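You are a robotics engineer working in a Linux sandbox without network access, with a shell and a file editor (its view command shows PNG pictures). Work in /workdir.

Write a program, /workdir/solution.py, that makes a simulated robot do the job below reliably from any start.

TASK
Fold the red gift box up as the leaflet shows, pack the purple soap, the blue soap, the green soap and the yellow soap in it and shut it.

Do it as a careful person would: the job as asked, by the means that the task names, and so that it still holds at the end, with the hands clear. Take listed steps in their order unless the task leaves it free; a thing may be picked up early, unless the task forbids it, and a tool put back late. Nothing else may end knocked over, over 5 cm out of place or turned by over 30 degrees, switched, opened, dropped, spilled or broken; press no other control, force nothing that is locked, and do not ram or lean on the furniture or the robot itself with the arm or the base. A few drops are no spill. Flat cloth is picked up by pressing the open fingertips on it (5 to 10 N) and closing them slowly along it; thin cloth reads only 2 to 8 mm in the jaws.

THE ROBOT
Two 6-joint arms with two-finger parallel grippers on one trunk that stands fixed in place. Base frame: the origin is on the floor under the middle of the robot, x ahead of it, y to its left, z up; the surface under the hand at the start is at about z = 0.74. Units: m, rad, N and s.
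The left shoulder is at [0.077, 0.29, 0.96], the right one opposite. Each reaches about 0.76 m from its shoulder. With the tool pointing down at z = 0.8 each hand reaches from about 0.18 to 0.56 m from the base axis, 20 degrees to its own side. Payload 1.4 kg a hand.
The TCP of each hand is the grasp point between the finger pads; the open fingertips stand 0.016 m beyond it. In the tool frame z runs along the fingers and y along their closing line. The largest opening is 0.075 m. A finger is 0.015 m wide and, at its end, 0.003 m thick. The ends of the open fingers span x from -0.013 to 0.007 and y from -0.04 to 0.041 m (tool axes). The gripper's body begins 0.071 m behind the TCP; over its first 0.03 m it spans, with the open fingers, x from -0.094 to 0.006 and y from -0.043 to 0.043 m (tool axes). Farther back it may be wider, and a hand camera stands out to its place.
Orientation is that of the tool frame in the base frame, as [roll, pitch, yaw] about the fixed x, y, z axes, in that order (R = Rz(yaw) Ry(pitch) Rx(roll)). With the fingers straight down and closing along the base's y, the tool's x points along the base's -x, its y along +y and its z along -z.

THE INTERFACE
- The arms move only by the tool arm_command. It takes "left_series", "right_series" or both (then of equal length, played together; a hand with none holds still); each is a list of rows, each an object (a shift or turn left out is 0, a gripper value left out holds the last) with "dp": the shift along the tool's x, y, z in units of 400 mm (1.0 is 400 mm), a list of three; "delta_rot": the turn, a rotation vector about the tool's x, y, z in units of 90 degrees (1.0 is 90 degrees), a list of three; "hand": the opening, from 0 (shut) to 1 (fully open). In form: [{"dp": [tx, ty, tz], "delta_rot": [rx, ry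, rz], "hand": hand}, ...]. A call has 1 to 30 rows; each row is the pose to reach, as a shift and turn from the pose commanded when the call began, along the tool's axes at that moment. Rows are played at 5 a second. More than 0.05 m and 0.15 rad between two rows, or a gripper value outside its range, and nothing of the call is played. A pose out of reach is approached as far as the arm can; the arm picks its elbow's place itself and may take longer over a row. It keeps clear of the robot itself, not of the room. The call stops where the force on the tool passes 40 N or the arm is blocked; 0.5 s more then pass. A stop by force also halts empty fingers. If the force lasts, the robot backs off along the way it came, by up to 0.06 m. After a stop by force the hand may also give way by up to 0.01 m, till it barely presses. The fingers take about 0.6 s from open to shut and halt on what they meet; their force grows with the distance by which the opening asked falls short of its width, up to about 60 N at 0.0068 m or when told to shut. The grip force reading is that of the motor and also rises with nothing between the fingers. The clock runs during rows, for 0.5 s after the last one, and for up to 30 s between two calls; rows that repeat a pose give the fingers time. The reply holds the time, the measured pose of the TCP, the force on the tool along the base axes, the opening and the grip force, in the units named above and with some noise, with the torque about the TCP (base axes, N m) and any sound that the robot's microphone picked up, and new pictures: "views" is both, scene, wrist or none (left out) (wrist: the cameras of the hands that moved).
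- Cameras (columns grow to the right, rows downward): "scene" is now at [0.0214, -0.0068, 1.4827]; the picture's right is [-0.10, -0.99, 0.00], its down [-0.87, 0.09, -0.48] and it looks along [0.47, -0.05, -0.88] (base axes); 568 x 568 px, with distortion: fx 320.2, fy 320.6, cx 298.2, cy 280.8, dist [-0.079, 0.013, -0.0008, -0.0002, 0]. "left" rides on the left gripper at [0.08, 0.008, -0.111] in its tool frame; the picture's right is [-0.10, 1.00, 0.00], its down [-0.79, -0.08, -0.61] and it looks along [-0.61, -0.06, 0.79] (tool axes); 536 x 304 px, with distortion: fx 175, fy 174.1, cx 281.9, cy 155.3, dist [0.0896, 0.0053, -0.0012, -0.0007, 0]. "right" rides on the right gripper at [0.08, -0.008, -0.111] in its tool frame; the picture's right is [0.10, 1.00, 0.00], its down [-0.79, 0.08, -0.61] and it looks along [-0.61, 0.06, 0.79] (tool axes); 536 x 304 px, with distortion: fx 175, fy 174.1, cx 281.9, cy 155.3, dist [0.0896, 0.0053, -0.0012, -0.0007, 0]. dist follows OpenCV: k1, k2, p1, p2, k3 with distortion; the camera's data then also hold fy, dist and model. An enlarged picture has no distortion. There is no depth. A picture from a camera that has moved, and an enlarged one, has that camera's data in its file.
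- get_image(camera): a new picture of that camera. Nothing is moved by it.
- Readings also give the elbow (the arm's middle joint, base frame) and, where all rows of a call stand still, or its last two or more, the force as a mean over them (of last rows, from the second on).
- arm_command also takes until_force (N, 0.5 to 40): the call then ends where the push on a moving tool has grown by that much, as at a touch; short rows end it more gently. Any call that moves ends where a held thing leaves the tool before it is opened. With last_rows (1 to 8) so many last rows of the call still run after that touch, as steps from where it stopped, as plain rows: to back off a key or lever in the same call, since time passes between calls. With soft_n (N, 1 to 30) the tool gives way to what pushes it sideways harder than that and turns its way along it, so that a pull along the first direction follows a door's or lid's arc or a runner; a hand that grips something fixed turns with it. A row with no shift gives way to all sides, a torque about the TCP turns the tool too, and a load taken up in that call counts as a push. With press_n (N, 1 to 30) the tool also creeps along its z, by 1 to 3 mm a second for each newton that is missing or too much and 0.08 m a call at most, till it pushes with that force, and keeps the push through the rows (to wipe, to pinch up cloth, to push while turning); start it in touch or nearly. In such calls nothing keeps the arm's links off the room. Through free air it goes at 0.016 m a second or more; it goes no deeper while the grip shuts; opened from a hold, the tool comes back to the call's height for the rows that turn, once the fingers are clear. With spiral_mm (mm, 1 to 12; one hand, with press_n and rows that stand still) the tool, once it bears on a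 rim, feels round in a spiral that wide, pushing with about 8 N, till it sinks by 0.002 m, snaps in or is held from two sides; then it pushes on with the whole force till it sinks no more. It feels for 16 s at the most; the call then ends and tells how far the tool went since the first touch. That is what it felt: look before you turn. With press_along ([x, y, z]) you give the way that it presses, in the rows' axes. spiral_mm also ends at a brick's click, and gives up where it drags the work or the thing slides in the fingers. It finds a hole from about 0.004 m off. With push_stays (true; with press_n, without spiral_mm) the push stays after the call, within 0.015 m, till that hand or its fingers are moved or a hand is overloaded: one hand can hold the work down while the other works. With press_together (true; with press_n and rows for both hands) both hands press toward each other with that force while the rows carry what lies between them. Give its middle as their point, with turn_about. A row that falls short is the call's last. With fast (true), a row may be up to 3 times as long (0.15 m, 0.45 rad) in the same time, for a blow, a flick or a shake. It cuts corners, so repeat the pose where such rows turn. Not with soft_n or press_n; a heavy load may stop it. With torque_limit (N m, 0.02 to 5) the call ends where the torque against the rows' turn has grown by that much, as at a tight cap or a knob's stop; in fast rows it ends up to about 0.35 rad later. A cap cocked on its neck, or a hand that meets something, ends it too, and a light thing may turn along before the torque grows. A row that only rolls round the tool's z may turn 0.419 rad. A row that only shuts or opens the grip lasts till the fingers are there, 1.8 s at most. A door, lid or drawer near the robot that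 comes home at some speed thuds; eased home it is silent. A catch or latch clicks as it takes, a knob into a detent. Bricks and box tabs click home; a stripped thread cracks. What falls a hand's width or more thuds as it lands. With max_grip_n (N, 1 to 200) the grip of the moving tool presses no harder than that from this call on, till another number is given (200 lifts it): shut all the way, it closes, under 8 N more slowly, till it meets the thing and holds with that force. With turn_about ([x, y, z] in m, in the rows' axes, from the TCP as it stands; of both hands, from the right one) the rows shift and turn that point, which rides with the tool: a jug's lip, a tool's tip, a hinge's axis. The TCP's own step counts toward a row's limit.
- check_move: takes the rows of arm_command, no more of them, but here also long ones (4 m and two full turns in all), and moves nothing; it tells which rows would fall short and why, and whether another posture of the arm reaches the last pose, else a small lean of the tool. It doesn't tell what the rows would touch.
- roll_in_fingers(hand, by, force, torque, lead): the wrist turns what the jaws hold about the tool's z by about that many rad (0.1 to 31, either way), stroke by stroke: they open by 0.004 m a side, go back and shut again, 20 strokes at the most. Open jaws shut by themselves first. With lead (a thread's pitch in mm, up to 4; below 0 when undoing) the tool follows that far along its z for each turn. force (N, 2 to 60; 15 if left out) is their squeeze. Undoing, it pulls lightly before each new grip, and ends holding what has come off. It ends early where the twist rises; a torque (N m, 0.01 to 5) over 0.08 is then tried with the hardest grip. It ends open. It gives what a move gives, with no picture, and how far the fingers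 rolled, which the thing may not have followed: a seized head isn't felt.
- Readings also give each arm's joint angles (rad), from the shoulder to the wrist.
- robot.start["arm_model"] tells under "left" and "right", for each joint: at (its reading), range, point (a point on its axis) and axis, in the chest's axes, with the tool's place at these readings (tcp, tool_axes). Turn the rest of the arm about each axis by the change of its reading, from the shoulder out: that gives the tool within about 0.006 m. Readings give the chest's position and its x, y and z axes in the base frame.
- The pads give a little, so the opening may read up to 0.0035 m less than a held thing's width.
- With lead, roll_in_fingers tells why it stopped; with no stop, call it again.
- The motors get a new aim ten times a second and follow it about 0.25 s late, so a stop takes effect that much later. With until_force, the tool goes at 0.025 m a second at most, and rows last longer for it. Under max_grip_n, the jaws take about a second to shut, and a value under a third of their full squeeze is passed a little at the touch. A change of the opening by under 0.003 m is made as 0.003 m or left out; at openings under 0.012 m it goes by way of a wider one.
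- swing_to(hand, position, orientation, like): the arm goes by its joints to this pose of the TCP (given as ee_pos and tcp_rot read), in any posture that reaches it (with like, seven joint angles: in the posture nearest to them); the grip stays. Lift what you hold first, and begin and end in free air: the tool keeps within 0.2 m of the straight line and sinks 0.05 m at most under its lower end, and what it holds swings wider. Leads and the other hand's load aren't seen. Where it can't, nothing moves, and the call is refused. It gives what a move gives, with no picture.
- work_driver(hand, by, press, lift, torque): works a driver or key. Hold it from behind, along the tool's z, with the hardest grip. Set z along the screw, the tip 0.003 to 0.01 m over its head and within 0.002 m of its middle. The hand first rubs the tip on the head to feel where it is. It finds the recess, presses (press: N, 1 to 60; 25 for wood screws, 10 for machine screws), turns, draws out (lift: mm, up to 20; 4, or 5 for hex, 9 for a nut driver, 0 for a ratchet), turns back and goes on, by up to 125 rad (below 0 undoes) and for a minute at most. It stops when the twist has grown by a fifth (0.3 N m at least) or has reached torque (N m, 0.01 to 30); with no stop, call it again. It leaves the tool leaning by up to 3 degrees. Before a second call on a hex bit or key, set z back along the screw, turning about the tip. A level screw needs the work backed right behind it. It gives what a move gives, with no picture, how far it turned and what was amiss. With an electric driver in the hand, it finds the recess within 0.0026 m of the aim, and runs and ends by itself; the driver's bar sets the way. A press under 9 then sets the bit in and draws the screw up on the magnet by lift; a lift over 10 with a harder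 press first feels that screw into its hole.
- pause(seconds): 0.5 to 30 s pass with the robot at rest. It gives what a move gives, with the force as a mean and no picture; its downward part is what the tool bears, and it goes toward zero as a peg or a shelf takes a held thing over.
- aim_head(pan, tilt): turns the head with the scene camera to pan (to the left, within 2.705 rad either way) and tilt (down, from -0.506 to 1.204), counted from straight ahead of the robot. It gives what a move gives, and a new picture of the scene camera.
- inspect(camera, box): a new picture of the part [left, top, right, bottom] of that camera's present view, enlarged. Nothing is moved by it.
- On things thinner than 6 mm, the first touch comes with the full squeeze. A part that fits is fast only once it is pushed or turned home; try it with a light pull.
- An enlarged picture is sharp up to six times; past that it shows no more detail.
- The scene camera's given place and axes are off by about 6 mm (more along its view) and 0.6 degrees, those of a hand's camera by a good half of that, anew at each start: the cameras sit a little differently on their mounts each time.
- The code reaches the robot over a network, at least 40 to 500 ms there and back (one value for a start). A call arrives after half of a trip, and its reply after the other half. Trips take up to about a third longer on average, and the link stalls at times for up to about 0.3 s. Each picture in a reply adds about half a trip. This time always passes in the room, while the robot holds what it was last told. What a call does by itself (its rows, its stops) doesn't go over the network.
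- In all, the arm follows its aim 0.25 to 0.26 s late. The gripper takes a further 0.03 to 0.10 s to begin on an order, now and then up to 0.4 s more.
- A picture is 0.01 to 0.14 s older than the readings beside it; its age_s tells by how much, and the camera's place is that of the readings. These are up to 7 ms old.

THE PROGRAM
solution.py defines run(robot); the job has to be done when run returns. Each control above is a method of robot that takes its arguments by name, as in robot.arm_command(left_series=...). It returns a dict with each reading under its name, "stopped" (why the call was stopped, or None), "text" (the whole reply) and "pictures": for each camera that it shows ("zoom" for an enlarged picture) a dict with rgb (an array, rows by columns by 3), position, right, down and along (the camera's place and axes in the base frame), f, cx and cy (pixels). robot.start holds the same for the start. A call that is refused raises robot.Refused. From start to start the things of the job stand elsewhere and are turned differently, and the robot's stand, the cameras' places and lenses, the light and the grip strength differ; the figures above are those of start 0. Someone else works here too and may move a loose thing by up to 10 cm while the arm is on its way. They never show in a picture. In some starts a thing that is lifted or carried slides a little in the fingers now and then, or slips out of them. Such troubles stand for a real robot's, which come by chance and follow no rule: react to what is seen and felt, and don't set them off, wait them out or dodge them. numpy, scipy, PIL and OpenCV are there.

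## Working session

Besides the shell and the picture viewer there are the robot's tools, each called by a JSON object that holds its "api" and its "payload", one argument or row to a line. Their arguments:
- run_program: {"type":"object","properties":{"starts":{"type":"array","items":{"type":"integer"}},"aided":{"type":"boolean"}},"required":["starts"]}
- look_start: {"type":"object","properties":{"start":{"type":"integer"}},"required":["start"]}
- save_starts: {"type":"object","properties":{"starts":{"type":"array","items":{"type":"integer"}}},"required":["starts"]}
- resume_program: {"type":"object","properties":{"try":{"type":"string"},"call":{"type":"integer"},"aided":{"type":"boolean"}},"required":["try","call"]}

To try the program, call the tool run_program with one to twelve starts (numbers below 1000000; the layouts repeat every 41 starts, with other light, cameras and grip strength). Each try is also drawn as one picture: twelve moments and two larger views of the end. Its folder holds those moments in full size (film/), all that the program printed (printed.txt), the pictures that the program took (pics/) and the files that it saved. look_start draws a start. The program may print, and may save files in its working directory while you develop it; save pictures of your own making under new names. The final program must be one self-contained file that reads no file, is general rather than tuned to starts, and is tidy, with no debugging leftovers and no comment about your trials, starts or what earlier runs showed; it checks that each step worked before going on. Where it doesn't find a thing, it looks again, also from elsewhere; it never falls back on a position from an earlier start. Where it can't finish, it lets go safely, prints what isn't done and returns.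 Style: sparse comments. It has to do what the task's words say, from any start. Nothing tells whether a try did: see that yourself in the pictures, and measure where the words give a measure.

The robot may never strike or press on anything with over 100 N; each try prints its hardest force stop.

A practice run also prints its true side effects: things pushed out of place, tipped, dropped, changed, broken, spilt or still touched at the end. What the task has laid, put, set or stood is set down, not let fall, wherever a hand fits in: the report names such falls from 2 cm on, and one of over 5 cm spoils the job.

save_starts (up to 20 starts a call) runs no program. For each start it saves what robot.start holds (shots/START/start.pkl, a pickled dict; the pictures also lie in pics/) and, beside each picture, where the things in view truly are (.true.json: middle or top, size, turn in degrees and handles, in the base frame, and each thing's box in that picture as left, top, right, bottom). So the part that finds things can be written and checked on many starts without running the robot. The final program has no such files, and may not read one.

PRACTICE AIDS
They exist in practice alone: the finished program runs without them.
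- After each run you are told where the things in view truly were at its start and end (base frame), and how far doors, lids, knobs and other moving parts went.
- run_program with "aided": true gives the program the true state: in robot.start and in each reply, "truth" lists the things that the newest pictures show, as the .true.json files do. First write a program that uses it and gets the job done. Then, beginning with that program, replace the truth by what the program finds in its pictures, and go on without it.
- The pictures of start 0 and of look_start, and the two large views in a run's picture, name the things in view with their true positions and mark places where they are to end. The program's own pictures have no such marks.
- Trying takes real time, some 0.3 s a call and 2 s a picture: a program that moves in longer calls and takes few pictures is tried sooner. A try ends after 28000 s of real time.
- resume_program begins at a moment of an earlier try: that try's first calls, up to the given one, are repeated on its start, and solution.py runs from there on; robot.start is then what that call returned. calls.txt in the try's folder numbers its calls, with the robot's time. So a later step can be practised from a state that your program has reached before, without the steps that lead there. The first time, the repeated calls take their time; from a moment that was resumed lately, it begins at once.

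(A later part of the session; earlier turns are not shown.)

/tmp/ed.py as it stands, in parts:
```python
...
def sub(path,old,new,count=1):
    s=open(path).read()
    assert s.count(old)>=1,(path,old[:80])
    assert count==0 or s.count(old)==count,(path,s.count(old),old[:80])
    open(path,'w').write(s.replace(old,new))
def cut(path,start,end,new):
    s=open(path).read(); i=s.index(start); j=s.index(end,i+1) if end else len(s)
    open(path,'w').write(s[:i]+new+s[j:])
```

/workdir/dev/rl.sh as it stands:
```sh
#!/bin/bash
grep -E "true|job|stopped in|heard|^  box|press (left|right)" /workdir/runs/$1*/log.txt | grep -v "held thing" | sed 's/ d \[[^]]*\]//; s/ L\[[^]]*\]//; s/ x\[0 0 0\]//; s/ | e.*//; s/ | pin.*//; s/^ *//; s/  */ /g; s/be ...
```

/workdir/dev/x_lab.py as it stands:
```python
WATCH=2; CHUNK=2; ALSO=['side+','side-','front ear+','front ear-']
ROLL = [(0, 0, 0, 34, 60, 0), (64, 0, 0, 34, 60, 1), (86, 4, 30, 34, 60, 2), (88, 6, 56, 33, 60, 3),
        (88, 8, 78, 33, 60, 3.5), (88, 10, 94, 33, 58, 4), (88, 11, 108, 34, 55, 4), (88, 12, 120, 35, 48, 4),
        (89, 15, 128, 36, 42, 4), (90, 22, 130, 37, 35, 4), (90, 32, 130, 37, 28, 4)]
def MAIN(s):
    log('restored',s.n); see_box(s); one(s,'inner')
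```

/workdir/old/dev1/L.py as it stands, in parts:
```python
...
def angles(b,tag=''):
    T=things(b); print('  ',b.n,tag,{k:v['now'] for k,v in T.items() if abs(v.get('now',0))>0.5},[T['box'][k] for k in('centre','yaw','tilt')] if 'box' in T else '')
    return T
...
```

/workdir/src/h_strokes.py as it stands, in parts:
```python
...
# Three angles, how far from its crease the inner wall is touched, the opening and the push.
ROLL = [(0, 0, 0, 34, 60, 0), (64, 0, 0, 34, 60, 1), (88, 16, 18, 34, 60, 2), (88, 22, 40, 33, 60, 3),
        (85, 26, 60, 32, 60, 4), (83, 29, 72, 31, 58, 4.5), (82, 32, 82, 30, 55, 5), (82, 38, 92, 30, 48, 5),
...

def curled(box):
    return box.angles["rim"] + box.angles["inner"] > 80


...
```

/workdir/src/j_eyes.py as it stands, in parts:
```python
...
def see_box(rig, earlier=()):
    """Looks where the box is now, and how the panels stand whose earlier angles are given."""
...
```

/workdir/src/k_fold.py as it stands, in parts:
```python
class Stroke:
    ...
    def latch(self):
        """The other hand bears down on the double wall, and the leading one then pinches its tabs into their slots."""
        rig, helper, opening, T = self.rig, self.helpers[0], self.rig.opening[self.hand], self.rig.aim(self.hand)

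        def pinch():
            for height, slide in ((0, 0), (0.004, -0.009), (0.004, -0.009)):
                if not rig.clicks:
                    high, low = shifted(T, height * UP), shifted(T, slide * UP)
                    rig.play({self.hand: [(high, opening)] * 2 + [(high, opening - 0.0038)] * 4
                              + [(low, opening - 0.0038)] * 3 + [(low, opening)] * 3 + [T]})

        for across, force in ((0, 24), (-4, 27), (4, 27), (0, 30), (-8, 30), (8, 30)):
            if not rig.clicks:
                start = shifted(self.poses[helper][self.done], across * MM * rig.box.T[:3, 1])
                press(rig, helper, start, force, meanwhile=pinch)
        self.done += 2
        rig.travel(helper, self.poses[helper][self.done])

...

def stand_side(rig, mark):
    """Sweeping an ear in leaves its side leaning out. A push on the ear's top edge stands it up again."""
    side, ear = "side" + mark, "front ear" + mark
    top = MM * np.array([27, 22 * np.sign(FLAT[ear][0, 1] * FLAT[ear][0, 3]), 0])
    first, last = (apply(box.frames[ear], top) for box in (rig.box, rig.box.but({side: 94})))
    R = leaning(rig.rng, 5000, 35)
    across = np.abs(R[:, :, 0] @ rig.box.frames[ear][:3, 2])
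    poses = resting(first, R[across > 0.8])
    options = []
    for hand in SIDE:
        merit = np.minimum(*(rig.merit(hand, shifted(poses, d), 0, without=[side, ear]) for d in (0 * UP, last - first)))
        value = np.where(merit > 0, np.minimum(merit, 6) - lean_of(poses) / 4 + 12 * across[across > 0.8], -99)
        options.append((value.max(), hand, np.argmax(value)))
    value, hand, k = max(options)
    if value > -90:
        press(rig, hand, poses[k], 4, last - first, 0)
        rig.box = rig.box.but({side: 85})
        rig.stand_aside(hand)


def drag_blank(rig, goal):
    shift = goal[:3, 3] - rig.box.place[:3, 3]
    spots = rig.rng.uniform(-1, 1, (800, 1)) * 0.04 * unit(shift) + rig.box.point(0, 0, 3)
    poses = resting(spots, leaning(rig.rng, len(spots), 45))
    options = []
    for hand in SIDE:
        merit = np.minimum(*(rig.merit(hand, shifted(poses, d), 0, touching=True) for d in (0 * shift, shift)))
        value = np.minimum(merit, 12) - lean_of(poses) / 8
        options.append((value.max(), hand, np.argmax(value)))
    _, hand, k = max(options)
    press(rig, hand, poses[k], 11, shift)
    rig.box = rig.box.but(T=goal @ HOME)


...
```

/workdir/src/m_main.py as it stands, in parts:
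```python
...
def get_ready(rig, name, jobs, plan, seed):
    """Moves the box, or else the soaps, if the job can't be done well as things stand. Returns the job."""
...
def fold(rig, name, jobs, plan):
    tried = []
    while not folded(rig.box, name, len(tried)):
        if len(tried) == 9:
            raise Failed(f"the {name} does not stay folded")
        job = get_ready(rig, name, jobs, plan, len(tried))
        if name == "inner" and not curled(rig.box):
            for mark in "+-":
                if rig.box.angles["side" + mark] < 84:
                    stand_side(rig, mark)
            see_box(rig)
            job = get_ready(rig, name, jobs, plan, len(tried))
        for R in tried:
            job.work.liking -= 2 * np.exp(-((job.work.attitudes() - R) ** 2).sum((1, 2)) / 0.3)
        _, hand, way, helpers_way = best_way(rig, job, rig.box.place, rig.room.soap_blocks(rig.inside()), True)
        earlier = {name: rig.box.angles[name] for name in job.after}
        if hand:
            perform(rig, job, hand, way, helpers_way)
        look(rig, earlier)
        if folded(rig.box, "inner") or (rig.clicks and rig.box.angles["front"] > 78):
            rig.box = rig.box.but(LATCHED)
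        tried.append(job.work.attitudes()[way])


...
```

{"api": "resume_program", "payload": {
  "try": "093_start89",
  "call": 286,
  "aided": true
}}

```text
start 89: the program ran to its end; ended at 691 s after 97 calls; force stops 0; side effects: none; picture: runs/097_start89/film.png
truly, at the start (base frame, m): red gift box middle [0.281, -0.149, 0.741], turned 136.0 degrees; soap middle [0.432, 0.142, 0.75], turned -123.0 degrees; red gift box inside top [0.28, -0.15, 0.743], turned 136.0 degrees; soap middle [0.51, 0.212, 0.75], turned -6.0 degrees; soap middle [0.603, -0.012, 0.75], turned -2.0 degrees; soap middle [0.666, 0.146, 0.75], turned -89.0 degrees; red gift box front wall middle [0.358, -0.07, 0.741], turned to -0.0 degrees (shut 90.0, open 0.0); red gift box wall top middle [0.378, -0.05, 0.741], turned to -0.0 degrees (shut 90.0, open 0.0); red gift box left side middle [0.363, -0.23, 0.741], turned to 0.0 degrees (shut 90.0, open 0.0); red gift box right side middle [0.198, -0.068, 0.741], turned to 0.0 degrees (shut 90.0, open 0.0); red gift box inner wall middle [0.397, -0.031, 0.741], turned to 0.0 degrees (shut 90.0, open 0.0); red gift box left front ear middle [0.442, -0.15, 0.741], turned to -0.0 degrees (shut 90.0, open 0.0); gift box leaflet middle [0.44, -0.32, 0.875], turned -136.0 degrees; red gift box back wall middle [0.203, -0.228, 0.741], turned to -0.0 degrees (shut 90.0, open 0.0); red gift box right front ear middle [0.277, 0.012, 0.741], turned to -0.0 degrees (shut 90.0, open 0.0); red gift box left back ear middle [0.286, -0.308, 0.741], turned to 0.0 degrees (shut 90.0, open 0.0)
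truly, at the end (base frame, m): red gift box middle [0.342, 0.048, 0.741], turned 137.0 degrees; soap middle [0.627, 0.268, 0.75], turned 20.0 degrees; red gift box inside top [0.341, 0.047, 0.743], turned 137.0 degrees; soap middle [0.558, 0.339, 0.75], turned 94.0 degrees; soap middle [0.626, -0.041, 0.75], turned -32.0 degrees; soap middle [0.641, 0.172, 0.75], turned -39.0 degrees; gift box leaflet middle [0.44, -0.32, 0.875], turned -136.0 degrees; red gift box left lid wing middle [0.268, -0.184, 0.742], turned to 0.1 degrees (shut 90.0, open 0.0); red gift box right front ear middle [0.354, 0.151, 0.766], turned to 89.6 degrees (shut 90.0, open 0.0); red gift box lid flap middle [0.124, -0.182, 0.741], turned to 0.0 degrees (shut 90.0, open 0.0); red gift box right side middle [0.275, 0.111, 0.766], turned to 88.8 degrees (shut 90.0, open 0.0); red gift box left back ear middle [0.348, -0.103, 0.765], turned to -36.1 degrees (shut 90.0, open 0.0); red gift box wall top middle [0.4, 0.108, 0.79], turned to 79.7 degrees (shut 90.0, open 0.0); red gift box lid middle [0.193, -0.109, 0.742], turned to -0.1 degrees (shut 90.0, open 0.0); red gift box front wall middle [0.402, 0.111, 0.766], turned to 89.5 degrees (shut 90.0, open 0.0); red gift box inner wall middle [0.397, 0.106, 0.767], turned to 99.3 degrees (shut 90.0, open 0.0)
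truly, parts that move: red gift box front wall turns from 90 (shut) to 0 (open) degrees: -0 at the start, -0 to 90.8 on the way, 89.5 at the end; red gift box wall top turns from 90 (shut) to 0 (open) degrees: -0 at the start, -0 to 79.7 on the way, 79.7 at the end; red gift box left side turns from 90 (shut) to 0 (open) degrees: 0 at the start, 0 to 88.8 on the way, 88.8 at the end; red gift box right side turns from 90 (shut) to 0 (open) degrees: 0 at the start, 0 to 88.8 on the way, 88.8 at the end; red gift box inner wall turns from 90 (shut) to 0 (open) degrees: 0 at the start, 0 to 122.7 on the way, 99.3 at the end; red gift box left front ear turns from 90 (shut) to 0 (open) degrees: -0 at the start, -0 to 92.8 on the way, 89.6 at the end; red gift box back wall turns from 90 (shut) to 0 (open) degrees: -0 at the start, -0.5 to 0.2 on the way, 0.1 at the end; red gift box right front ear turns from 90 (shut) to 0 (open) degrees: -0 at the start, -0 to 92.3 on the way, 89.6 at the end
VIS[inner9/18] rollL !313:slip prs !324:slip prs prs prs prs !366:click, click=90,79,88 VIS[inner88/99] DONE | n=382 clock=685 t=194
```

{"api": "resume_program", "payload": {
  "try": "093_start94",
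  "call": 227,
  "aided": true
}}

```text
start 94: the program ran to its end; ended at 642 s after 96 calls; force stops 0; side effects: none; picture: runs/098_start94/film.png
truly, at the start (base frame, m): red gift box middle [0.351, 0.117, 0.741], turned 156.0 degrees; soap middle [0.27, 0.339, 0.75], turned -143.0 degrees; red gift box inside top [0.351, 0.116, 0.743], turned 156.0 degrees; soap middle [0.396, 0.469, 0.75], turned -81.0 degrees; soap middle [0.555, 0.561, 0.75], turned -75.0 degrees; soap middle [0.308, 0.481, 0.75], turned 178.0 degrees; red gift box back wall middle [0.306, 0.016, 0.741], turned to -0.0 degrees (shut 90.0, open 0.0); red gift box lid middle [0.263, -0.08, 0.741], turned to -0.0 degrees (shut 90.0, open 0.0); red gift box right back ear middle [0.201, 0.064, 0.741], turned to 0.0 degrees (shut 90.0, open 0.0); red gift box right lid wing middle [0.165, -0.04, 0.741], turned to 0.0 degrees (shut 90.0, open 0.0); red gift box left back ear middle [0.412, -0.03, 0.741], turned to 0.0 degrees (shut 90.0, open 0.0); red gift box left lid wing middle [0.358, -0.126, 0.741], turned to 0.0 degrees (shut 90.0, open 0.0); red gift box right side middle [0.246, 0.165, 0.741], turned to 0.0 degrees (shut 90.0, open 0.0); red gift box right front ear middle [0.292, 0.267, 0.741], turned to -0.0 degrees (shut 90.0, open 0.0); red gift box lid flap middle [0.222, -0.172, 0.741], turned to 0.0 degrees (shut 90.0, open 0.0); red gift box left side middle [0.457, 0.07, 0.741], turned to 0.0 degrees (shut 90.0, open 0.0)
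truly, at the end (base frame, m): red gift box middle [0.395, -0.109, 0.741], turned 168.0 degrees; soap middle [0.27, 0.339, 0.75], turned -143.0 degrees; red gift box inside top [0.395, -0.111, 0.743], turned 168.0 degrees; soap middle [0.396, 0.469, 0.75], turned -81.0 degrees; soap middle [0.379, 0.37, 0.75], turned -15.0 degrees; soap middle [0.308, 0.481, 0.75], turned 178.0 degrees; red gift box lid flap middle [0.328, -0.42, 0.742], turned to 0.0 degrees (shut 90.0, open 0.0); red gift box right lid wing middle [0.246, -0.302, 0.742], turned to 0.0 degrees (shut 90.0, open 0.0); red gift box lid middle [0.349, -0.321, 0.742], turned to -0.1 degrees (shut 90.0, open 0.0); red gift box right back ear middle [0.276, -0.196, 0.765], turned to -13.0 degrees (shut 90.0, open 0.0); red gift box left lid wing middle [0.452, -0.346, 0.742], turned to 0.1 degrees (shut 90.0, open 0.0); red gift box back wall middle [0.372, -0.218, 0.742], turned to 0.1 degrees (shut 90.0, open 0.0); red gift box left back ear middle [0.476, -0.236, 0.765], turned to -31.9 degrees (shut 90.0, open 0.0); red gift box right side middle [0.305, -0.09, 0.766], turned to 89.3 degrees (shut 90.0, open 0.0); red gift box left side middle [0.485, -0.129, 0.766], turned to 89.3 degrees (shut 90.0, open 0.0)
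truly, parts that move: red gift box back wall turns from 90 (shut) to 0 (open) degrees: -0 at the start, -0.1 to 0.2 on the way, 0.1 at the end; red gift box lid turns from 90 (shut) to 0 (open) degrees: -0 at the start, -0.1 to -0 on the way, -0.1 at the end; red gift box right back ear turns from 90 (shut) to 0 (open) degrees: 0 at the start, -13.1 to 0 on the way, -13 at the end; red gift box right lid wing turns from 90 (shut) to 0 (open) degrees: 0 at the start, 0 to 0 on the way, 0 at the end; red gift box left back ear turns from 90 (shut) to 0 (open) degrees: 0 at the start, -32 to 0 on the way, -31.9 at the end; red gift box left lid wing turns from 90 (shut) to 0 (open) degrees: 0 at the start, 0 to 0.1 on the way, 0.1 at the end; red gift box right side turns from 90 (shut) to 0 (open) degrees: 0 at the start, 0 to 89.3 on the way, 89.3 at the end; red gift box right front ear turns from 90 (shut) to 0 (open) degrees: -0 at the start, -0 to 98.8 on the way, 89.6 at the end
rollL prs !269:slip prs prs prs !306:click, click=89,85,93 DONE | n=322 clock=637 t=184
```

```bash
cd /workdir && dev/rl.sh 097; echo ======; dev/rl.sh 098
```

```text
box 287 100,273,1 front 42/41 rim 4/1 inner 9/18 side+ 83/81 fe+ 76/78 side- 81 fe- 81
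job front left z [-0.34 0. -0.94] x [ 0.9 0. -0.3] p [ 46. -83.]
294 6 64,4,9 true 41,1,18,81,82,78,82 w60 g0 e[-1 4 -2] F[-4 -2 0] t-0
296 8 88,6,56 true 91,13,39,79,82,92,93 w60 g0 e[-2 0 2] F[-3 -2 4] t-0
298 10 88,10,94 true 91,16,81,80,82,92,92 w57 g0 e[-1 0 2] F[1 1 7] t-0
302 13 88,11,108 true 91,14,96,81,82,92,92 w54 g0 e[-1 1 5] x[-1 0 -4] F[2 0 21] t-0
304 15 88,12,120 true 91,18,104,82,82,91,92 w48 g1 e[0 1 5] x[-2 -1 -8] F[5 2 27] t-0
306 17 89,15,128 true 91,24,108,84,84,91,91 w43 g2 e[-3 7 4] x[-2 -1 -8] F[3 2 20] t-0
308 19 90,22,130 true 89,31,111,85,85,90,90 w36 g2 e[-3 7 2] x[-2 -1 -8] F[0 5 12] t-0
310 21 90,32,130 true 89,37,114,86,86,90,90 w28 g4 e[-3 8 1] x[-1 -2 -8] F[-1 6 8] t-0
316 29 90,90,90 true 90,51,121,88,88,90,90 w12 g4 e[-3 1 1] F[-1 1 7] t-0
318 31 90,90,90 true 90,52,121,88,88,90,90 w12 g4 e[-3 1 1] F[0 1 5] t-0
320 32 latch 90,90,90 true 90,52,121,88,88,90,90 w12 g4 e[-3 1 1] F[1 0 6] t-0
press right [-50. -84. 52.] z [ 0.4 -0.34 -0.85] x [ 0.57 0.82 -0.06]
true 90,65,111
press right [-50. -88. 52.] z [ 0.4 -0.34 -0.85] x [ 0.57 0.82 -0.06]
true 90,62,112
press right [-50. -80. 52.] z [ 0.4 -0.34 -0.85] x [ 0.57 0.82 -0.06]
true 90,67,107
press right [-50. -84. 52.] z [ 0.4 -0.34 -0.85] x [ 0.57 0.82 -0.06]
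true 90,66,110
press right [-50. -92. 52.] z [ 0.4 -0.34 -0.85] x [ 0.57 0.82 -0.06]
! 366 heard: click, click
true 90,80,99
372 36 90,90,90 true 90,80,99,89,89,90,90 w12 g0 e[-4 1 0] F[-1 -1 -1] t-0
box 382 101,274,1 front 90/90 rim 79/80 inner 88/99 side+ 89/89 fe+ 90/90 side- 89 fe- 90
======
box 228 194,-122,-12 front 38 rim 7 inner 15/15 side+ 77/78 fe+ 75 side- 82/81 fe- 79
job front left z [-0.64 0. -0.77] x [ 0.8 0. -0.6] p [ 46. -83.]
235 6 64,7,15 true 65,3,17,77,81,82,84 w60 g0 e[2 2 -1] F[4 -4 0] t-1
237 8 88,7,56 true 92,16,36,77,81,98,102 w60 g0 e[0 1 2] F[2 -3 5] t-1
239 10 88,10,94 true 92,20,71,79,81,99,101 w57 g0 e[-4 -3 10] F[9 -4 22] t-1
241 11 88,10,94 true 92,23,73,80,81,99,100 w57 g0 e[-4 -3 8] F[6 -1 19] t-1
243 13 88,11,108 true 92,23,78,81,82,98,99 w56 g0 e[-3 -5 11] x[-4 1 -7] F[15 -5 31] t-1
245 15 88,12,120 true 90,25,104,84,84,91,91 w49 g0 e[-9 3 6] x[-4 1 -7] F[0 3 9] t-1
247 17 89,15,128 true 89,28,109,84,84,90,90 w42 g1 e[-10 6 6] x[-4 1 -7] F[3 1 10] t-1
249 17 89,15,128 true 89,28,112,85,85,90,90 w42 g2 e[-10 4 4] x[-4 0 -7] F[-1 4 6] t-1
251 19 90,22,130 true 89,31,115,86,86,90,90 w35 g2 e[-11 4 6] x[-4 0 -7] F[1 3 8] t-1
253 19 90,22,130 true 90,33,117,86,86,90,90 w35 g2 e[-11 3 4] x[-4 0 -7] F[1 3 7] t-1
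255 21 90,32,130 true 90,35,123,87,87,90,90 w28 g3 e[-11 2 4] x[-4 0 -7] F[-1 4 4] t-1
260 29 90,90,90 true 90,50,122,88,88,90,90 w13 g6 e[-10 1 8] F[-2 1 3] t-1
262 31 90,90,90 true 90,51,122,88,88,90,90 w12 g5 e[-10 1 8] F[-2 1 5] t-1
264 32 latch 90,90,90 true 90,51,122,88,88,90,90 w12 g5 e[-10 1 7] F[-2 0 6] t-1
press right [-53. -84. 51.] z [ 0.14 -0.12 -0.98] x [ 0.46 -0.87 0.17]
true 90,66,110
press right [-53. -88. 51.] z [ 0.14 -0.12 -0.98] x [ 0.46 -0.87 0.17]
true 90,65,110
press right [-53. -80. 51.] z [ 0.14 -0.12 -0.98] x [ 0.46 -0.87 0.17]
true 90,65,111
press right [-53. -84. 51.] z [ 0.14 -0.12 -0.98] x [ 0.46 -0.87 0.17]
! 306 heard: click, click
true 89,88,91
312 36 90,90,90 true 89,88,91,89,89,90,90 w12 g0 e[-9 0 6] F[-1 0 -1] t-1
box 322 194,-120,-13 front 89 rim 85 inner 93 side+ 88/89 fe+ 88 side- 91/89 fe- 90
```

```bash
cd /workdir && cat > /tmp/e1.py <<'EOF'
import sys; sys.path.insert(0,'dev')
from ed import *
cut('src/h_strokes.py','ROLL = [(0, 0, 0, 34','\n\ndef curled','''ROLL = [(0, 0, 0, 34, 60, 0), (64, 0, 0, 34, 60, 1), (86, 4, 30, 34, 60, 2), (88, 6, 56, 33, 60, 3),
        (88, 8, 78, 33, 60, 3.5), (88, 10, 94, 33, 58, 4), (88, 11, 108, 34, 55, 4), (88, 12, 120, 35, 48, 4),
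        (89, 15, 128, 36, 42, 4), (90, 22, 130, 37, 35, 4), (90, 32, 130, 37, 28, 4)]
''')
cut('src/k_fold.py','def stand_side','def drag_blank','')
sub('src/m_main.py','''        if name == "inner" and not curled(rig.box):
            for mark in "+-":
                if rig.box.angles["side" + mark] < 84:
                    stand_side(rig, mark)
            see_box(rig)
            job = get_ready(rig, name, jobs, plan, len(tried))
''','')
sub('src/k_fold.py','((0, 24), (-4, 27), (4, 27), (0, 30), (-8, 30), (8, 30))','((0, 27), (-4, 30), (4, 30), (-8, 30), (0, 32), (8, 32))')
EOF
cat dev/ed.py; python /tmp/e1.py; grep -n "stand_side" -r src dev/*.py; sed -n 290,302p src/h_strokes.py; cat dev/harness.py
```

```text
import re,sys
def sub(path,old,new,count=1):
    s=open(path).read()
    assert s.count(old)>=1,(path,old[:80])
    assert count==0 or s.count(old)==count,(path,s.count(old),old[:80])
    open(path,'w').write(s.replace(old,new))
def cut(path,start,end,new):
    s=open(path).read(); i=s.index(start); j=s.index(end,i+1) if end else len(s)
    open(path,'w').write(s[:i]+new+s[j:])
dev/dry.py:41:wrap_('plan_places',lambda rig,j,f=0:'' if f else 'REPLAN'); wrap_('stand_side',lambda rig,m:'st')
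dev/harness.py:138:@hook('stand_side')


LATCHED = {"front": 89.4, "rim": 85, "inner": 95, "front ear+": 90, "front ear-": 90, "side+": 89, "side-": 89}
# Three angles, how far from its crease the inner wall is touched, the opening and the push.
ROLL = [(0, 0, 0, 34, 60, 0), (64, 0, 0, 34, 60, 1), (86, 4, 30, 34, 60, 2), (88, 6, 56, 33, 60, 3),
        (88, 8, 78, 33, 60, 3.5), (88, 10, 94, 33, 58, 4), (88, 11, 108, 34, 55, 4), (88, 12, 120, 35, 48, 4),
        (89, 15, 128, 36, 42, 4), (90, 22, 130, 37, 35, 4), (90, 32, 130, 37, 28, 4)]


def curled(box):
    return box.angles["rim"] + box.angles["inner"] > 80


import pickle,base64,time,traceback
np.set_printoptions(precision=3,suppress=True,linewidth=200)
NAMES={'right side':'side+','left side':'side-','right front ear':'front ear+','left front ear':'front ear-','right back ear':'back ear+','left back ear':'back ear-','front wall':'front','wall top':'rim','inner wall':'inner','back wall':'back','lid':'lid','right lid wing':'wing+','left lid wing':'wing-','lid flap':'flap'}
short=lambda n:n.replace('front ear','fe').replace('back ear','be')
LOGF=open('log.txt','w'); OBS=[]; BRIEF=[]; T_START=time.time()
def log(*a): print(*a,file=LOGF,flush=True)
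def brief(s): BRIEF.append(s); log('##',s)
G=globals()
def hook(name,owner=None):
    def deco(f):
        old=getattr(owner,name) if owner else G.get(name)
        g=lambda *a,**k:f(old,*a,**k)
        if owner: setattr(owner,name,g)
        else: G[name]=g
    return deco
Rig.n=0; Rig.watch=None; Rig.truth=None
@hook('call',Rig)
def _(old,s,name,**k):
    r=old(s,name,**k); s.n+=1
    more=[l for l in r['text'].split('\n') if not l.startswith(('left_','right_','chest','head pan','clock')) and 'joints allow' not in l and not l.startswith('stops so far')]
    if more and name=='arm_command':
        log('  !',s.n,' | '.join(more)[:260]); t=' '.join(more)
        BRIEF.append('!%d:'%s.n+('slip' if 'held thing' in t else 'reach' if 'out of reach' in t else 'stop' if r['stopped'] else t.replace('heard: ','')[:14]))
    if 'truth' in r and r.get('pictures'): s.truth=r['truth']
    return r
def true_box(s,prior):
    T={t['name'][13:] or 'box':t for t in s.truth if t['name'].startswith('red')}; A={NAMES[k]:v['now'] for k,v in T.items() if k in NAMES}; P=prior.T
    if 'box' in T: c=T['box']['centre']; P=lying(c[0],c[1],T['box']['yaw']*DEG)
    B=prior.but(A,P)
    if 'back' not in A and 'lid' in T:
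        c=T['lid']['centre']; l=B.angles['lid']*DEG; y=apply(inv(P),c)[1]-0.0865
        B=B.but({'back':(np.arctan2(c[2]-0.7415,y)-np.arctan2(0.0816*np.sin(l),0.048+0.0816*np.cos(l)))/DEG})
    return B,set(A),T.get('box',{}).get('tilt',0)
def true_soaps(s): return [pose(t['centre'],turn([0,0,t['yaw']*DEG])) for t in s.truth if t['name']=='soap']
def fmt(B,names): return ','.join('%.0f'%B.angles[n] for n in names)
def keep(s,tag,pic,**more):
    OBS.append(dict(tag=tag,n=s.n,pic={**{k:v for k,v in pic.items() if k!='rgb'},'png':cv2.imencode('.png',pic['rgb'][:,:,::-1])[1].tobytes()},truth=s.truth,balls=s.balls(),skew=s.skew,white=s.white,room=pickle.dumps(s.room.__dict__),
        prior=s.box and (s.box.T,s.box.angles),reply={k:v for k,v in s.reply.items() if k not in('pictures','truth')},arm={h:(s.arm[h].errors,s.arm[h].mount) for h in SIDE},**more))
TAG=['survey',()]
@hook('view_of')
def _(old,s,camera,picture=None):
    if picture is not None and camera!='scene': return old(s,camera,picture)
    picture=picture or picture_of(s,camera)
    keep(s,TAG[0],picture,camera=camera,names=TAG[1]); return old(s,camera,picture)
def picture_of(s,camera): return s.call('get_image',camera=camera)['pictures'][camera]
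def tagged(name,tag):
    @hook(name)
    def _(old,s,*a):
        was=TAG[:]; TAG[:]=tag,a[0] if a else ()
        try: return old(s,*a)
        finally: TAG[:]=was
for _a in(('see_box','box'),('see_soaps','soaps'),('box_still_there','still'),('soap_offset','hover'),('calibrate','cal')): tagged(*_a)
Rig.world=np.eye(4)
@hook('survey')
def _(old,s):
    old(s); r=s.room; f=inv(r.edge)@r.leaflet[0][0]
    if s.truth: s.world=s.box.T@inv(true_box(s,s.box)[0].T)
    log('survey edge %.0f %.1f deep %.0f ends %.0f %.0f leaflet %.0f %.0f'%(r.edge[:3,3]@r.edge[:3,0]*1e3,np.arctan2(r.edge[1,0],r.edge[0,0])/DEG,r.deep*1e3,r.ends[0]*1e3,r.ends[1]*1e3,f[0,3]*1e3-100,f[1,3]*1e3),'skew',(gap(np.eye(4),s.skew)*1e3).round(),'world',(gap(inv(s.world)@s.box.T,s.box.T)*1e3).round())
@hook('see_box')
def _(old,s,names=()):
    was=s.box; mf=[]; keepf=G['find_box']
    def fb(*a): r=keepf(*a); mf.append(round(float(r[1]),2)); return r
    G['find_box']=fb
    try: old(s,names)
    finally: G['find_box']=keepf
    B=s.box; d=gap(was.T,B.T); X,seen,tilt=true_box(s,B) if s.truth else (B,set(),0); e=gap(s.world@X.T,B.T)
    log('  box',s.n,edge_xy(s,B.T),'moved',(B.T[:3,:3].T@d[:3]*1e3).round()[:2],'%.1f'%(d[5]/DEG),'err',(e[:2]*1e3).round(),'%.1f'%(e[5]/DEG),mf,'tilt %s'%tilt if tilt else '',' '.join('%s %.0f%s'%(short(n),B.angles[n],'/%.0f'%X.angles[n] if n in seen else '') for n in CREASES if max(abs(B.angles[n]),abs(X.angles[n]))>1))
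    names=list(names)
    if names: BRIEF[-1]+='='+fmt(B,names[:3] if 'side' not in names[0] else names[:1])
    bad=[short(n)+'%.0f/%.0f'%(B.angles[n],X.angles[n]) for n in seen if abs(B.angles[n]-X.angles[n])>9]
    if bad: brief('VIS[%s]'%' '.join(bad))
@hook('see_soaps')
def _(old,s):
    was=dict(s.room.soaps); old(s); S=true_soaps(s) if s.truth else []
    for n,T in s.room.soaps.items():
        m=np.linalg.norm(gap(was[n],T)[:2]) if n in was else 1; U=min(S+[T@pose([1,0,0])],key=lambda U:np.linalg.norm((s.world@U)[:2,3]-T[:2,3])); e=gap(s.world@U,T)
        if m>0.006 or 0.006<np.linalg.norm(e[:3])<0.9: log('  soap',n,edge_xy(s,T),'moved %.0f'%(m*1e3),'err',(e[:3]*1e3).round(),'%.0f'%(wrap(e[5],np.pi)/DEG),[t['tilt'] for t in s.truth or [] if t['name']=='soap' and t['tilt']])
@hook('box_still_there')
def _(old,s):
    r=old(s)
    if not r: brief('boxmoved')
    return r
@hook('soap_offset')
def _(old,s,n,h):
    r=old(s,n,h); T=s.room.soaps[n]
    if r is None: brief('soapgone')
    else: d=gap(T,r@T); log('     offset',(T[:3,:3].T@d[:3]*1e3).round()[:2],'%.0f'%(d[5]/DEG))
    return r
CALS=[]
@hook('fit_camera')
def _(old,*a): r=old(*a); CALS.append(round(r[1]*1e3,1)); return r
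@hook('calibrate')
def _(old,s,h):
    CALS.clear(); old(s,h); a=s.arm[h]
    log('cal',h,len(a.views),(a.errors[:6]/DEG).round(1),(a.errors[6:9]*1e3).round(1),(a.errors[12:]*1e3).round(1),'res',*[round(1e3*np.linalg.norm((a.camera(r)@inv(a.mount)-v@inv(a.mount))[:3,3]),1) for r,v in a.views],'mf',*CALS)
    brief('cal%d'%len(a.views))
def state(s): return pickle.dumps({**{k:v for k,v in s.__dict__.items() if k not in('robot','reply','arm','room','box','truth','watch','job','plan','scene','last_look')},'scene':{k:s.scene.__dict__[k] for k in('T','f','centre','dist','size')},'arm':{h:s.arm[h].__dict__ for h in SIDE},'room':s.room.__dict__,'box':(s.box.T,s.box.angles)})
def checkpoint(s,tag):
    open(f'ck{s.n}.pkl','wb').write(state(s)); log('CK',s.n,tag,'t=%.0f clock=%.0f'%(time.time()-T_START,s.reply['clock'])); pickle.dump(OBS,open('obs.pkl','wb'))
def restore(s):
    d=min((pickle.loads(base64.b64decode(x)) for x in STATE),key=lambda d:sum(np.abs(d['asked'][h]-s.asked[h]).sum() for h in SIDE))
    for h in SIDE: s.arm[h].__dict__.update(d['arm'][h])
    s.room.__dict__.update(d.pop('room')); s.box=Box(*d.pop('box')); d.pop('arm'); s.scene=View.__new__(View); s.scene.__dict__.update(d.pop('scene')); s.__dict__.update(d)
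def where_in(s,h):
    B=s.box.T; W=inv(B)@s.where(h); return (W[:3,3]*1000+[0,0,1.5])
RAW=[]
@hook('advance',Stroke)
def _(old,k,end):
    s=k.rig; job=s.job; W=k.work; R=s.box.T[:3,:3].T; i=lambda v:' '.join('%d'%round(x) for x in v)
    for e in [*range(k.done+CHUNK,end,CHUNK),end]:
        old(k,e); miss=k.miss(); j=e-1; mark=W.marks.get(e,''); t=''; B=None
        if k.helpers and AIDED and (WATCH==2 and mark not in('table','press') and k.loads[k.hand][j].any() or WATCH and (mark in('held','deepest','squeezed','latch','ajar') or W.grips.get(e)==200) or WATCH==3):
            s.truth=None; picture_of(s,'scene'); tr=s.truth or []; B,seen,tilt=true_box(s,s.box) if tr else (s.box,set(),0)
            if not set(job.moving)<=seen: picture_of(s,k.hand); s.truth=tr+[x for x in s.truth or [] if x['name'] not in {y['name'] for y in tr}]; B,seen,tilt=true_box(s,s.box)
            t='true %s d %s%s'%(','.join('%.0f'%B.angles[n] if n in seen else '?' for n in job.moving+[n for n in ALSO if n not in job.moving]),(R@(s.world@B.T-s.box.T)[:3,3]*1000).round()[:2],' tilt %s'%tilt if tilt else '')
        log('    ',s.n,j,mark,fmt(W.boxes[j],job.moving) if k.helpers else '',t,'w%.0f g%.0f e[%s] L[%s] x[%s] F[%s] t%.0f'%(s.width(k.hand)*1e3,s.reply[k.hand+'_grip_force'],i(-R@miss*1000),i(R@k.loads[k.hand][j,:3]),i(R@k.extra),i(R@s.reply[k.hand+'_force']),s.trim[k.hand][2]*1e3),
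            *['| e[%s] F[%s] t%.0f'%(i(R@(s.where(o)-k.poses[o][j])[:3,3]*1000),i(R@s.reply[o+'_force']),s.trim[o][2]*1e3) for o in k.helpers])
Rig.job=None
@hook('perform')
def _(old,s,job,h,a,b):
    checkpoint(s,'before '+job.moving[0]); z=job.work.poses[a,len(job.work.boxes)//3]; p=job.helper.poses[b,9]
    log('  job',job.moving[0],h,'z',z[:3,2].round(2),'x',z[:3,0].round(1),'p',(z[:2,3]*1e3).round(),'| pin',(p[:2,3]*1e3).round(),p[:3,2].round(2),'from',fmt(s.box,job.moving))
    BRIEF.append(short('roll' if 'rim' in job.after and 'side+' in job.after else 'shut' if job.after.get('back',0)>60 else job.moving[0])+h[0].upper())
    s.job=job; old(s,job,h,a,b); s.job=None
def edge_xy(s,T): return '%.0f,%.0f,%.0f'%(*(apply(inv(s.room.edge),T[:3,3])[:2]*1e3),wrap(np.arctan2(T[1,0],T[0,0])-np.arctan2(s.room.edge[1,0],s.room.edge[0,0])-np.pi)/DEG)
for _name in('tow_box','drag_blank'):
    @hook(_name)
    def _(old,s,goal,_name=_name): checkpoint(s,_name); log('  ',_name,edge_xy(s,s.box.T),'->',edge_xy(s,goal)); BRIEF.append(_name[:3]); old(s,goal)
@hook('carry')
def _(old,s,n,h,f,w,l,g):
    checkpoint(s,'carry'); log('  carry',n,h,edge_xy(s,s.room.soaps[n]),'->',edge_xy(s,g),'leans %.0f %.0f tip %.0f'%(lean_of(f),lean_of(l),np.arccos(min(1,g[2,2]))/DEG)); old(s,n,h,f,w,l,g)
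    d=gap(g,s.room.soaps[n]); brief('%s%s(%.0f)'%('PK' if in_tray(s.box,g) else 'pk',h[0].upper(),np.linalg.norm(d[:2])*1e3)); log('     off',(g[:3,:3].T@d[:3]*1e3).round(),'%.0f'%(wrap(d[5],np.pi)/DEG))
@hook('press')
def _(old,s,h,T,f,shift=0*UP,friction=0.4,meanwhile=None):
    if shift.any(): log('  draw',h,(shift*1e3).round(),'lean %.0f'%lean_of(T)); return old(s,h,T,f,shift,friction)
    W=inv(s.box.T)@T; log('  press',h,(W[:3,3]*1e3).round(),'z',W[:3,2].round(2),'x',W[:3,0].round(2)); BRIEF.append('prs'); old(s,h,T,f,meanwhile=meanwhile)
    if AIDED: picture_of(s,'scene'); log('     true',fmt(true_box(s,s.box)[0],['front','rim','inner']))
@hook('stand_side')
def _(old,s,m):
    checkpoint(s,'stand'); a=s.box.angles['side'+m]; old(s,m); BRIEF.append('st%s%.0f'%(m,a))
@hook('draw_nearer')
def _(old,s,n):
    T=s.room.soaps[n]; r=old(s,n)
    if r: brief('draw(%.0f)'%(np.linalg.norm(gap(T,s.room.soaps[n])[:2])*1e3))
    return r
@hook('plan_places')
def _(old,s,jobs,free=False):
    s.plan=old(s,{n:j for n,j in jobs.items() if not(free and folded(s.box,n))},free); BRIEF.append('plan')
    log('plan',[(short(n),edge_xy(s,P.T)) for n,(P,_) in s.plan.items()]); return s.plan
def run(robot):
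    if STATE:
        for h in(*SIDE,'scene'): robot.start.setdefault('pictures',{}).setdefault(h,dict(position=[0,0,0],right=[1,0,0],down=[0,1,0],along=[0,0,1],rgb=np.uint8(np.random.rand(8,8,3)*200)))
    G['AIDED']='truth' in robot.start; s=Rig(robot)
    if STATE: restore(s); G['survey']=G['calibrate']=lambda *a:None
    try: MAIN(s); brief('DONE')
    except (Failed,robot.Refused) as e: brief('FAILED %s'%e); log(traceback.format_exc())
    except Exception: brief('ERROR '+traceback.format_exc()[-700:])
    if s.box: checkpoint(s,'end')
    if LOOK_AWAY:
        try: s.robot.aim_head(pan=2.6,tilt=-0.4)
        except Exception: pass
    print(' '.join(BRIEF),'| n=%d clock=%.0f t=%.0f'%(s.n,s.reply['clock'],time.time()-T_START))
CHUNK=99; LOOK_AWAY=False; WATCH=1; ALSO=[]; MAIN=lambda s:do_the_job(s)
```

```bash
cd /workdir && cat dev/dry.py; cat dev/x_run.py; cat mk.py; grep CK runs/093_start94/log.txt runs/093_start107/log.txt runs/093_start89/log.txt | cut -c1-100
```

```text
# kinematic dry run of the whole program: python dev/dry.py STARTS...
exec(open('/workdir/dev/fake.py').read())
import time,traceback
short=lambda n:n.replace('front ear','fe').replace('back ear','be')
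class Bot:
    class Refused(Exception): pass
    def __init__(s,n): s.start=start(n); s.r={k:v for k,v in s.start.items() if k!='pictures'}; s.rows=0; s.calls=0
    def arm_command(s,**k):
        r=dict(s.r,stopped=None,text="click" if k.get("max_grip_n")==200 else "",heard=""); s.calls+=1
        for h in SIDE:
            S=k.get(h+'_series')
            if not S: continue
            assert 1<=len(S)<=30
            T0=pose(r[h+'_ee_pos'],Rotation.from_euler('xyz',r[h+'_tcp_rot']).as_matrix()); last=T0
            for row in S:
                T=T0@pose(np.array(row['dp'])*0.4,turn(np.array(row['delta_rot'])*np.pi/2)); d=gap(last,T); last=T
                assert np.linalg.norm(d[:3])<=0.05 and np.linalg.norm(d[3:])<=0.15,d
                if leeway(joints(h,T@TIP))<-4: OUT.append('REACH!')
            r[h+'_ee_pos']=T[:3,3]; r[h+'_tcp_rot']=Rotation.from_matrix(T[:3,:3]).as_euler('xyz'); w=S[-1]['hand']*JAWS; r[h+'_opening']=0.044 if abs(w-SHUT_ON_SOAP)<1e-6 and CARRY else w
        s.rows+=len(k.get('left_series') or k['right_series']); s.r=r; return r
CARRY=False; OUT=[]
def survey(rig):
    f=fake(N); rig.room=f.room; rig.box=f.box; rig.scene=view_of(rig,"scene",rig.robot.start["pictures"]["scene"]); rig.stand_aside()
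def calibrate(rig,hand): pass
HUES=range(4)
def see_box(rig,names=()): rig.stand_aside()
def see_soaps(rig): pass
def box_still_there(rig): return True
def soap_offset(rig,name,hand): return np.eye(4)
def edge_xy(rig,p): return '%.0f,%.0f'%tuple((apply(inv(rig.room.edge),p)[:2]-[0,apply(inv(rig.room.edge),LAY[N%41]['T'][:3,3])[1]])*1e3)
def wrap_(name,f):
    old=globals()[name]
    def g(*a,**k):
        global CARRY
        OUT.append(f(*a,**k)); CARRY=name=='carry'; return old(*a,**k)
    globals()[name]=g
import os; V=os.environ.get('V')
wrap_('perform',lambda rig,job,h,a,b:(short(list(job.after)[0])+h[0].upper()) if V else 'shut' if 'flap' in job.after and 'lid' in job.after else job.moving[0][0])
wrap_('tow_box',lambda rig,g:'tow[%s]'%edge_xy(rig,g[:3,3]) if V else 'T'); wrap_('drag_blank',lambda rig,g:'drag[%s]'%edge_xy(rig,g[:3,3]))
wrap_('carry',lambda rig,n,h,f,w,l,g:'%s%d%s%s'%('PK' if in_tray(rig.box,g) else 'p',n,h[0].upper(),'' if in_tray(rig.box,g) or not V else '(%s)'%edge_xy(rig,g[:3,3])))
wrap_('plan_places',lambda rig,j,f=0:'' if f else 'REPLAN'); wrap_('stand_side',lambda rig,m:'st')
wrap_('press',lambda rig,h,T,f,s=0,mu=0:'hook%s%.0f/%.0f'%(h[0].upper(),np.linalg.norm(s)*1e3,lean_of(T)) if mu else '')
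Stroke.miss=lambda k,h=None:np.zeros(3); Stroke.bear=lambda k,h:0; Rig.where=lambda s,h:s.aim(h)
JOBS=nominal_jobs(); nominal_jobs=lambda:JOBS
_mk={}
for _n in list(MAKERS): MAKERS[_n]=lambda box,name,rng:JOBS[name]
if __name__=='__main__':
  for N in map(int,sys.argv[1:]):
    OUT.clear(); t=time.time(); b=Bot(N); rig=Rig(b)
    try: do_the_job(rig); OUT.append('OK')
    except Failed as e: OUT.append('FAILED '+str(e))
    print(N,' '.join(filter(None,OUT)),'| %d %.0fs'%(b.calls,time.time()-t),flush=True)
    pickle.dump((rig.room,rig.box.T,rig.box.angles),open(f'/tmp/dry{N}.pkl','wb'))
WATCH=1; LOOK_AWAY=True
@hook('perform')
def _(old,s,job,h,a,b):
    roll='side+' in job.after and 'rim' in job.after; lid=job.after.get('back',0)>60
    G.update(ALSO=['front ear+','front ear-'] if roll else ['front','wing+','wing-','back ear+','back ear-'] if lid else []); old(s,job,h,a,b)
# mk.py [aided] [EXTRA.py] [RUN:CALL]   -> solution.py with the dev harness
import sys,glob,base64,pickle,py_compile,numpy as np
A=sys.argv[1:]; src=''.join(open(f).read().rstrip()+'\n\n\n' for f in sorted(glob.glob('/workdir/src/[a-w]_*.py')))
if A==['final']: out=src.rstrip()+'\n'
else:
    ck=[a for a in A if ':' in a]; st=None
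    if ck: st=[base64.b64encode(open(glob.glob('/workdir/runs/%s*/ck%s.pkl'%tuple(c.split(':')))[0],'rb').read()).decode() for c in ck]
    out=src+f'STATE={st!r}\n'+open('/workdir/dev/harness.py').read()
    for a in A:
        if a.endswith('.py'): out+=open(a).read()
open('/workdir/solution.py','w').write(out); py_compile.compile('/workdir/solution.py',doraise=True); print(len(out.split('\n')),'lines')
runs/093_start94/log.txt:CK 57 carry t=398 clock=102
runs/093_start94/log.txt:CK 66 before side- t=437 clock=154
runs/093_start94/log.txt:CK 98 tow_box t=514 clock=217
runs/093_start94/log.txt:CK 103 tow_box t=531 clock=234
runs/093_start94/log.txt:CK 108 before side+ t=546 clock=246
runs/093_start94/log.txt:CK 121 before side+ t=572 clock=275
runs/093_start94/log.txt:CK 159 before front ear+ t=661 clock=338
runs/093_start94/log.txt:CK 173 tow_box t=711 clock=366
runs/093_start94/log.txt:CK 178 before front ear- t=742 clock=399
runs/093_start94/log.txt:CK 193 tow_box t=774 clock=431
runs/093_start94/log.txt:CK 198 before front t=794 clock=448
runs/093_start94/log.txt:CK 227 before front t=873 clock=499
runs/093_start94/log.txt:CK 289 tow_box t=1120 clock=598
runs/093_start94/log.txt:CK 295 before front t=1158 clock=647
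runs/093_start94/log.txt:CK 319 before front t=1206 clock=685
runs/093_start94/log.txt:CK 343 tow_box t=1316 clock=727
runs/093_start94/log.txt:CK 349 before front t=1345 clock=772
runs/093_start94/log.txt:CK 372 tow_box t=1444 clock=808
runs/093_start94/log.txt:CK 378 before front t=1477 clock=854
runs/093_start94/log.txt:CK 402 tow_box t=1590 clock=892
runs/093_start94/log.txt:CK 410 tow_box t=1625 clock=944
runs/093_start94/log.txt:CK 416 tow_box t=1641 clock=961
runs/093_start94/log.txt:CK 422 before front t=1654 clock=973
runs/093_start94/log.txt:CK 432 tow_box t=1748 clock=992
runs/093_start94/log.txt:CK 438 before front t=1780 clock=1038
runs/093_start94/log.txt:CK 459 tow_box t=1880 clock=1072
runs/093_start94/log.txt:CK 465 tow_box t=1905 clock=1119
runs/093_start94/log.txt:CK 470 tow_box t=1919 clock=1134
runs/093_start94/log.txt:CK 476 before front t=1935 clock=1148
runs/093_start94/log.txt:CK 497 tow_box t=2031 clock=1182
runs/093_start94/log.txt:CK 502 before front t=2066 clock=1231
runs/093_start94/log.txt:CK 537 tow_box t=2157 clock=1302
runs/093_start94/log.txt:CK 543 before back ear+ t=2175 clock=1325
runs/093_start94/log.txt:CK 560 before back ear- t=2210 clock=1360
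runs/093_start94/log.txt:CK 575 tow_box t=2243 clock=1389
runs/093_start94/log.txt:CK 580 before wing+ t=2260 clock=1407
runs/093_start94/log.txt:CK 614 tow_box t=2330 clock=1465
runs/093_start94/log.txt:CK 619 before wing- t=2344 clock=1480
runs/093_start94/log.txt:CK 654 before flap t=2416 clock=1545
runs/093_start94/log.txt:CK 688 before lid t=2480 clock=1607
runs/093_start94/log.txt:CK 700 before back t=2505 clock=1632
runs/093_start94/log.txt:CK 713 before back t=2535 clock=1659
runs/093_start94/log.txt:CK 727 before back t=2576 clock=1692
runs/093_start94/log.txt:CK 741 carry t=2607 clock=1723
runs/093_start94/log.txt:CK 752 carry t=2635 clock=1747
runs/093_start94/log.txt:CK 763 carry t=2663 clock=1775
runs/093_start94/log.txt:CK 777 carry t=2695 clock=1802
runs/093_start94/log.txt:CK 789 carry t=2728 clock=1834
runs/093_start94/log.txt:CK 801 tow_box t=2759 clock=1861
runs/093_start94/log.txt:CK 806 before back t=2774 clock=1877
runs/093_start94/log.txt:CK 824 end t=2823 clock=1907
runs/093_start107/log.txt:CK 57 carry t=431 clock=107
runs/093_start107/log.txt:CK 66 carry t=475 clock=161
runs/093_start107/log.txt:CK 75 carry t=498 clock=185
runs/093_start107/log.txt:CK 84 carry t=524 clock=207
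runs/093_start107/log.txt:CK 96 drag_blank t=552 clock=232
runs/093_start107/log.txt:CK 106 before side+ t=573 clock=253
runs/093_start107/log.txt:CK 144 before side- t=660 clock=312
runs/093_start107/log.txt:CK 182 before front ear+ t=752 clock=383
runs/093_start107/log.txt:CK 198 tow_box t=807 clock=414
runs/093_start107/log.txt:CK 203 tow_box t=857 clock=442
runs/093_start107/log.txt:CK 209 before front ear- t=892 clock=471
runs/093_start107/log.txt:CK 225 tow_box t=939 clock=504
runs/093_start107/log.txt:CK 230 before front t=953 clock=521
runs/093_start107/log.txt:CK 251 before front t=1012 clock=564
runs/093_start107/log.txt:CK 272 before front t=1058 clock=599
runs/093_start107/log.txt:CK 327 before front t=1197 clock=693
runs/093_start107/log.txt:CK 360 before back ear- t=1274 clock=753
runs/093_start107/log.txt:CK 382 tow_box t=1325 clock=796
runs/093_start107/log.txt:CK 388 before back ear+ t=1346 clock=816
runs/093_start107/log.txt:CK 405 before wing+ t=1382 clock=849
runs/093_start107/log.txt:CK 442 before wing- t=1459 clock=912
runs/093_start107/log.txt:CK 478 before flap t=1543 clock=982
runs/093_start107/log.txt:CK 511 before lid t=1607 clock=1040
runs/093_start107/log.txt:CK 522 before back t=1635 clock=1068
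runs/093_start107/log.txt:CK 539 carry t=1675 clock=1105
runs/093_start107/log.txt:CK 553 carry t=1707 clock=1132
runs/093_start107/log.txt:CK 566 carry t=1737 clock=1158
runs/093_start107/log.txt:CK 579 carry t=1766 clock=1183
runs/093_start107/log.txt:CK 589 carry t=1785 clock=1201
runs/093_start107/log.txt:CK 601 tow_box t=1810 clock=1226
runs/093_start107/log.txt:CK 606 before back t=1825 clock=1245
runs/093_start107/log.txt:CK 617 tow_box t=1859 clock=1280
runs/093_start107/log.txt:CK 622 before back t=1873 clock=1295
runs/093_start107/log.txt:CK 632 tow_box t=1904 clock=1322
runs/093_start107/log.txt:CK 637 before back t=1915 clock=1336
runs/093_start107/log.txt:CK 647 before back t=1946 clock=1367
runs/093_start107/log.txt:CK 658 tow_box t=1982 clock=1396
runs/093_start107/log.txt:CK 663 before back t=1996 clock=1410
runs/093_start107/log.txt:CK 674 end t=2030 clock=1438
runs/093_start89/log.txt:CK 57 carry t=407 clock=85
runs/093_start89/log.txt:CK 68 carry t=450 clock=136
runs/093_start89/log.txt:CK 90 carry t=496 clock=180
runs/093_start89/log.txt:CK 102 carry t=526 clock=208
runs/093_start89/log.txt:CK 113 drag_blank t=550 clock=231
runs/093_start89/log.txt:CK 125 drag_blank t=570 clock=251
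runs/093_start89/log.txt:CK 135 before side+ t=589 clock=269
runs/093_start89/log.txt:CK 172 before side- t=663 clock=323
runs/093_start89/log.txt:CK 208 before front ear+ t=751 clock=381
runs/093_start89/log.txt:CK 224 tow_box t=787 clock=409
runs/093_start89/log.txt:CK 229 before front ear- t=810 clock=426
runs/093_start89/log.txt:CK 245 tow_box t=851 clock=455
runs/093_start89/log.txt:CK 250 before front t=867 clock=469
runs/093_start89/log.txt:CK 281 tow_box t=979 clock=519
runs/093_start89/log.txt:CK 286 before front t=1006 clock=550
runs/093_start89/log.txt:CK 306 before front t=1076 clock=576
runs/093_start89/log.txt:CK 326 before front t=1124 clock=620
runs/093_start89/log.txt:CK 342 before front t=1159 clock=650
runs/093_start89/log.txt:CK 357 tow_box t=1218 clock=676
runs/093_start89/log.txt:CK 362 tow_box t=1246 clock=718
runs/093_start89/log.txt:CK 368 tow_box t=1259 clock=731
runs/093_start89/log.txt:CK 374 tow_box t=1276 clock=744
runs/093_start89/log.txt:CK 380 before front t=1293 clock=757
runs/093_start89/log.txt:CK 440 tow_box t=1431 clock=846
runs/093_start89/log.txt:CK 445 tow_box t=1455 clock=876
runs/093_start89/log.txt:CK 451 tow_box t=1468 clock=888
runs/093_start89/log.txt:CK 457 tow_box t=1484 clock=901
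runs/093_start89/log.txt:CK 463 before front t=1499 clock=914
runs/093_start89/log.txt:CK 486 tow_box t=1564 clock=950
runs/093_start89/log.txt:CK 492 tow_box t=1584 clock=976
runs/093_start89/log.txt:CK 498 tow_box t=1597 clock=988
runs/093_start89/log.txt:CK 504 tow_box t=1610 clock=1000
runs/093_start89/log.txt:CK 510 before front t=1622 clock=1012
runs/093_start89/log.txt:CK 535 tow_box t=1698 clock=1049
runs/093_start89/log.txt:CK 541 tow_box t=1723 clock=1080
runs/093_start89/log.txt:CK 547 tow_box t=1737 clock=1093
runs/093_start89/log.txt:CK 553 tow_box t=1749 clock=1105
runs/093_start89/log.txt:CK 559 before front t=1766 clock=1118
runs/093_start89/log.txt:CK 585 tow_box t=1844 clock=1156
runs/093_start89/log.txt:CK 590 tow_box t=1868 clock=1194
runs/093_start89/log.txt:CK 595 tow_box t=1884 clock=1207
runs/093_start89/log.txt:CK 601 tow_box t=1896 clock=1219
runs/093_start89/log.txt:CK 607 before front t=1914 clock=1232
runs/093_start89/log.txt:CK 630 end t=1964 clock=1267
```

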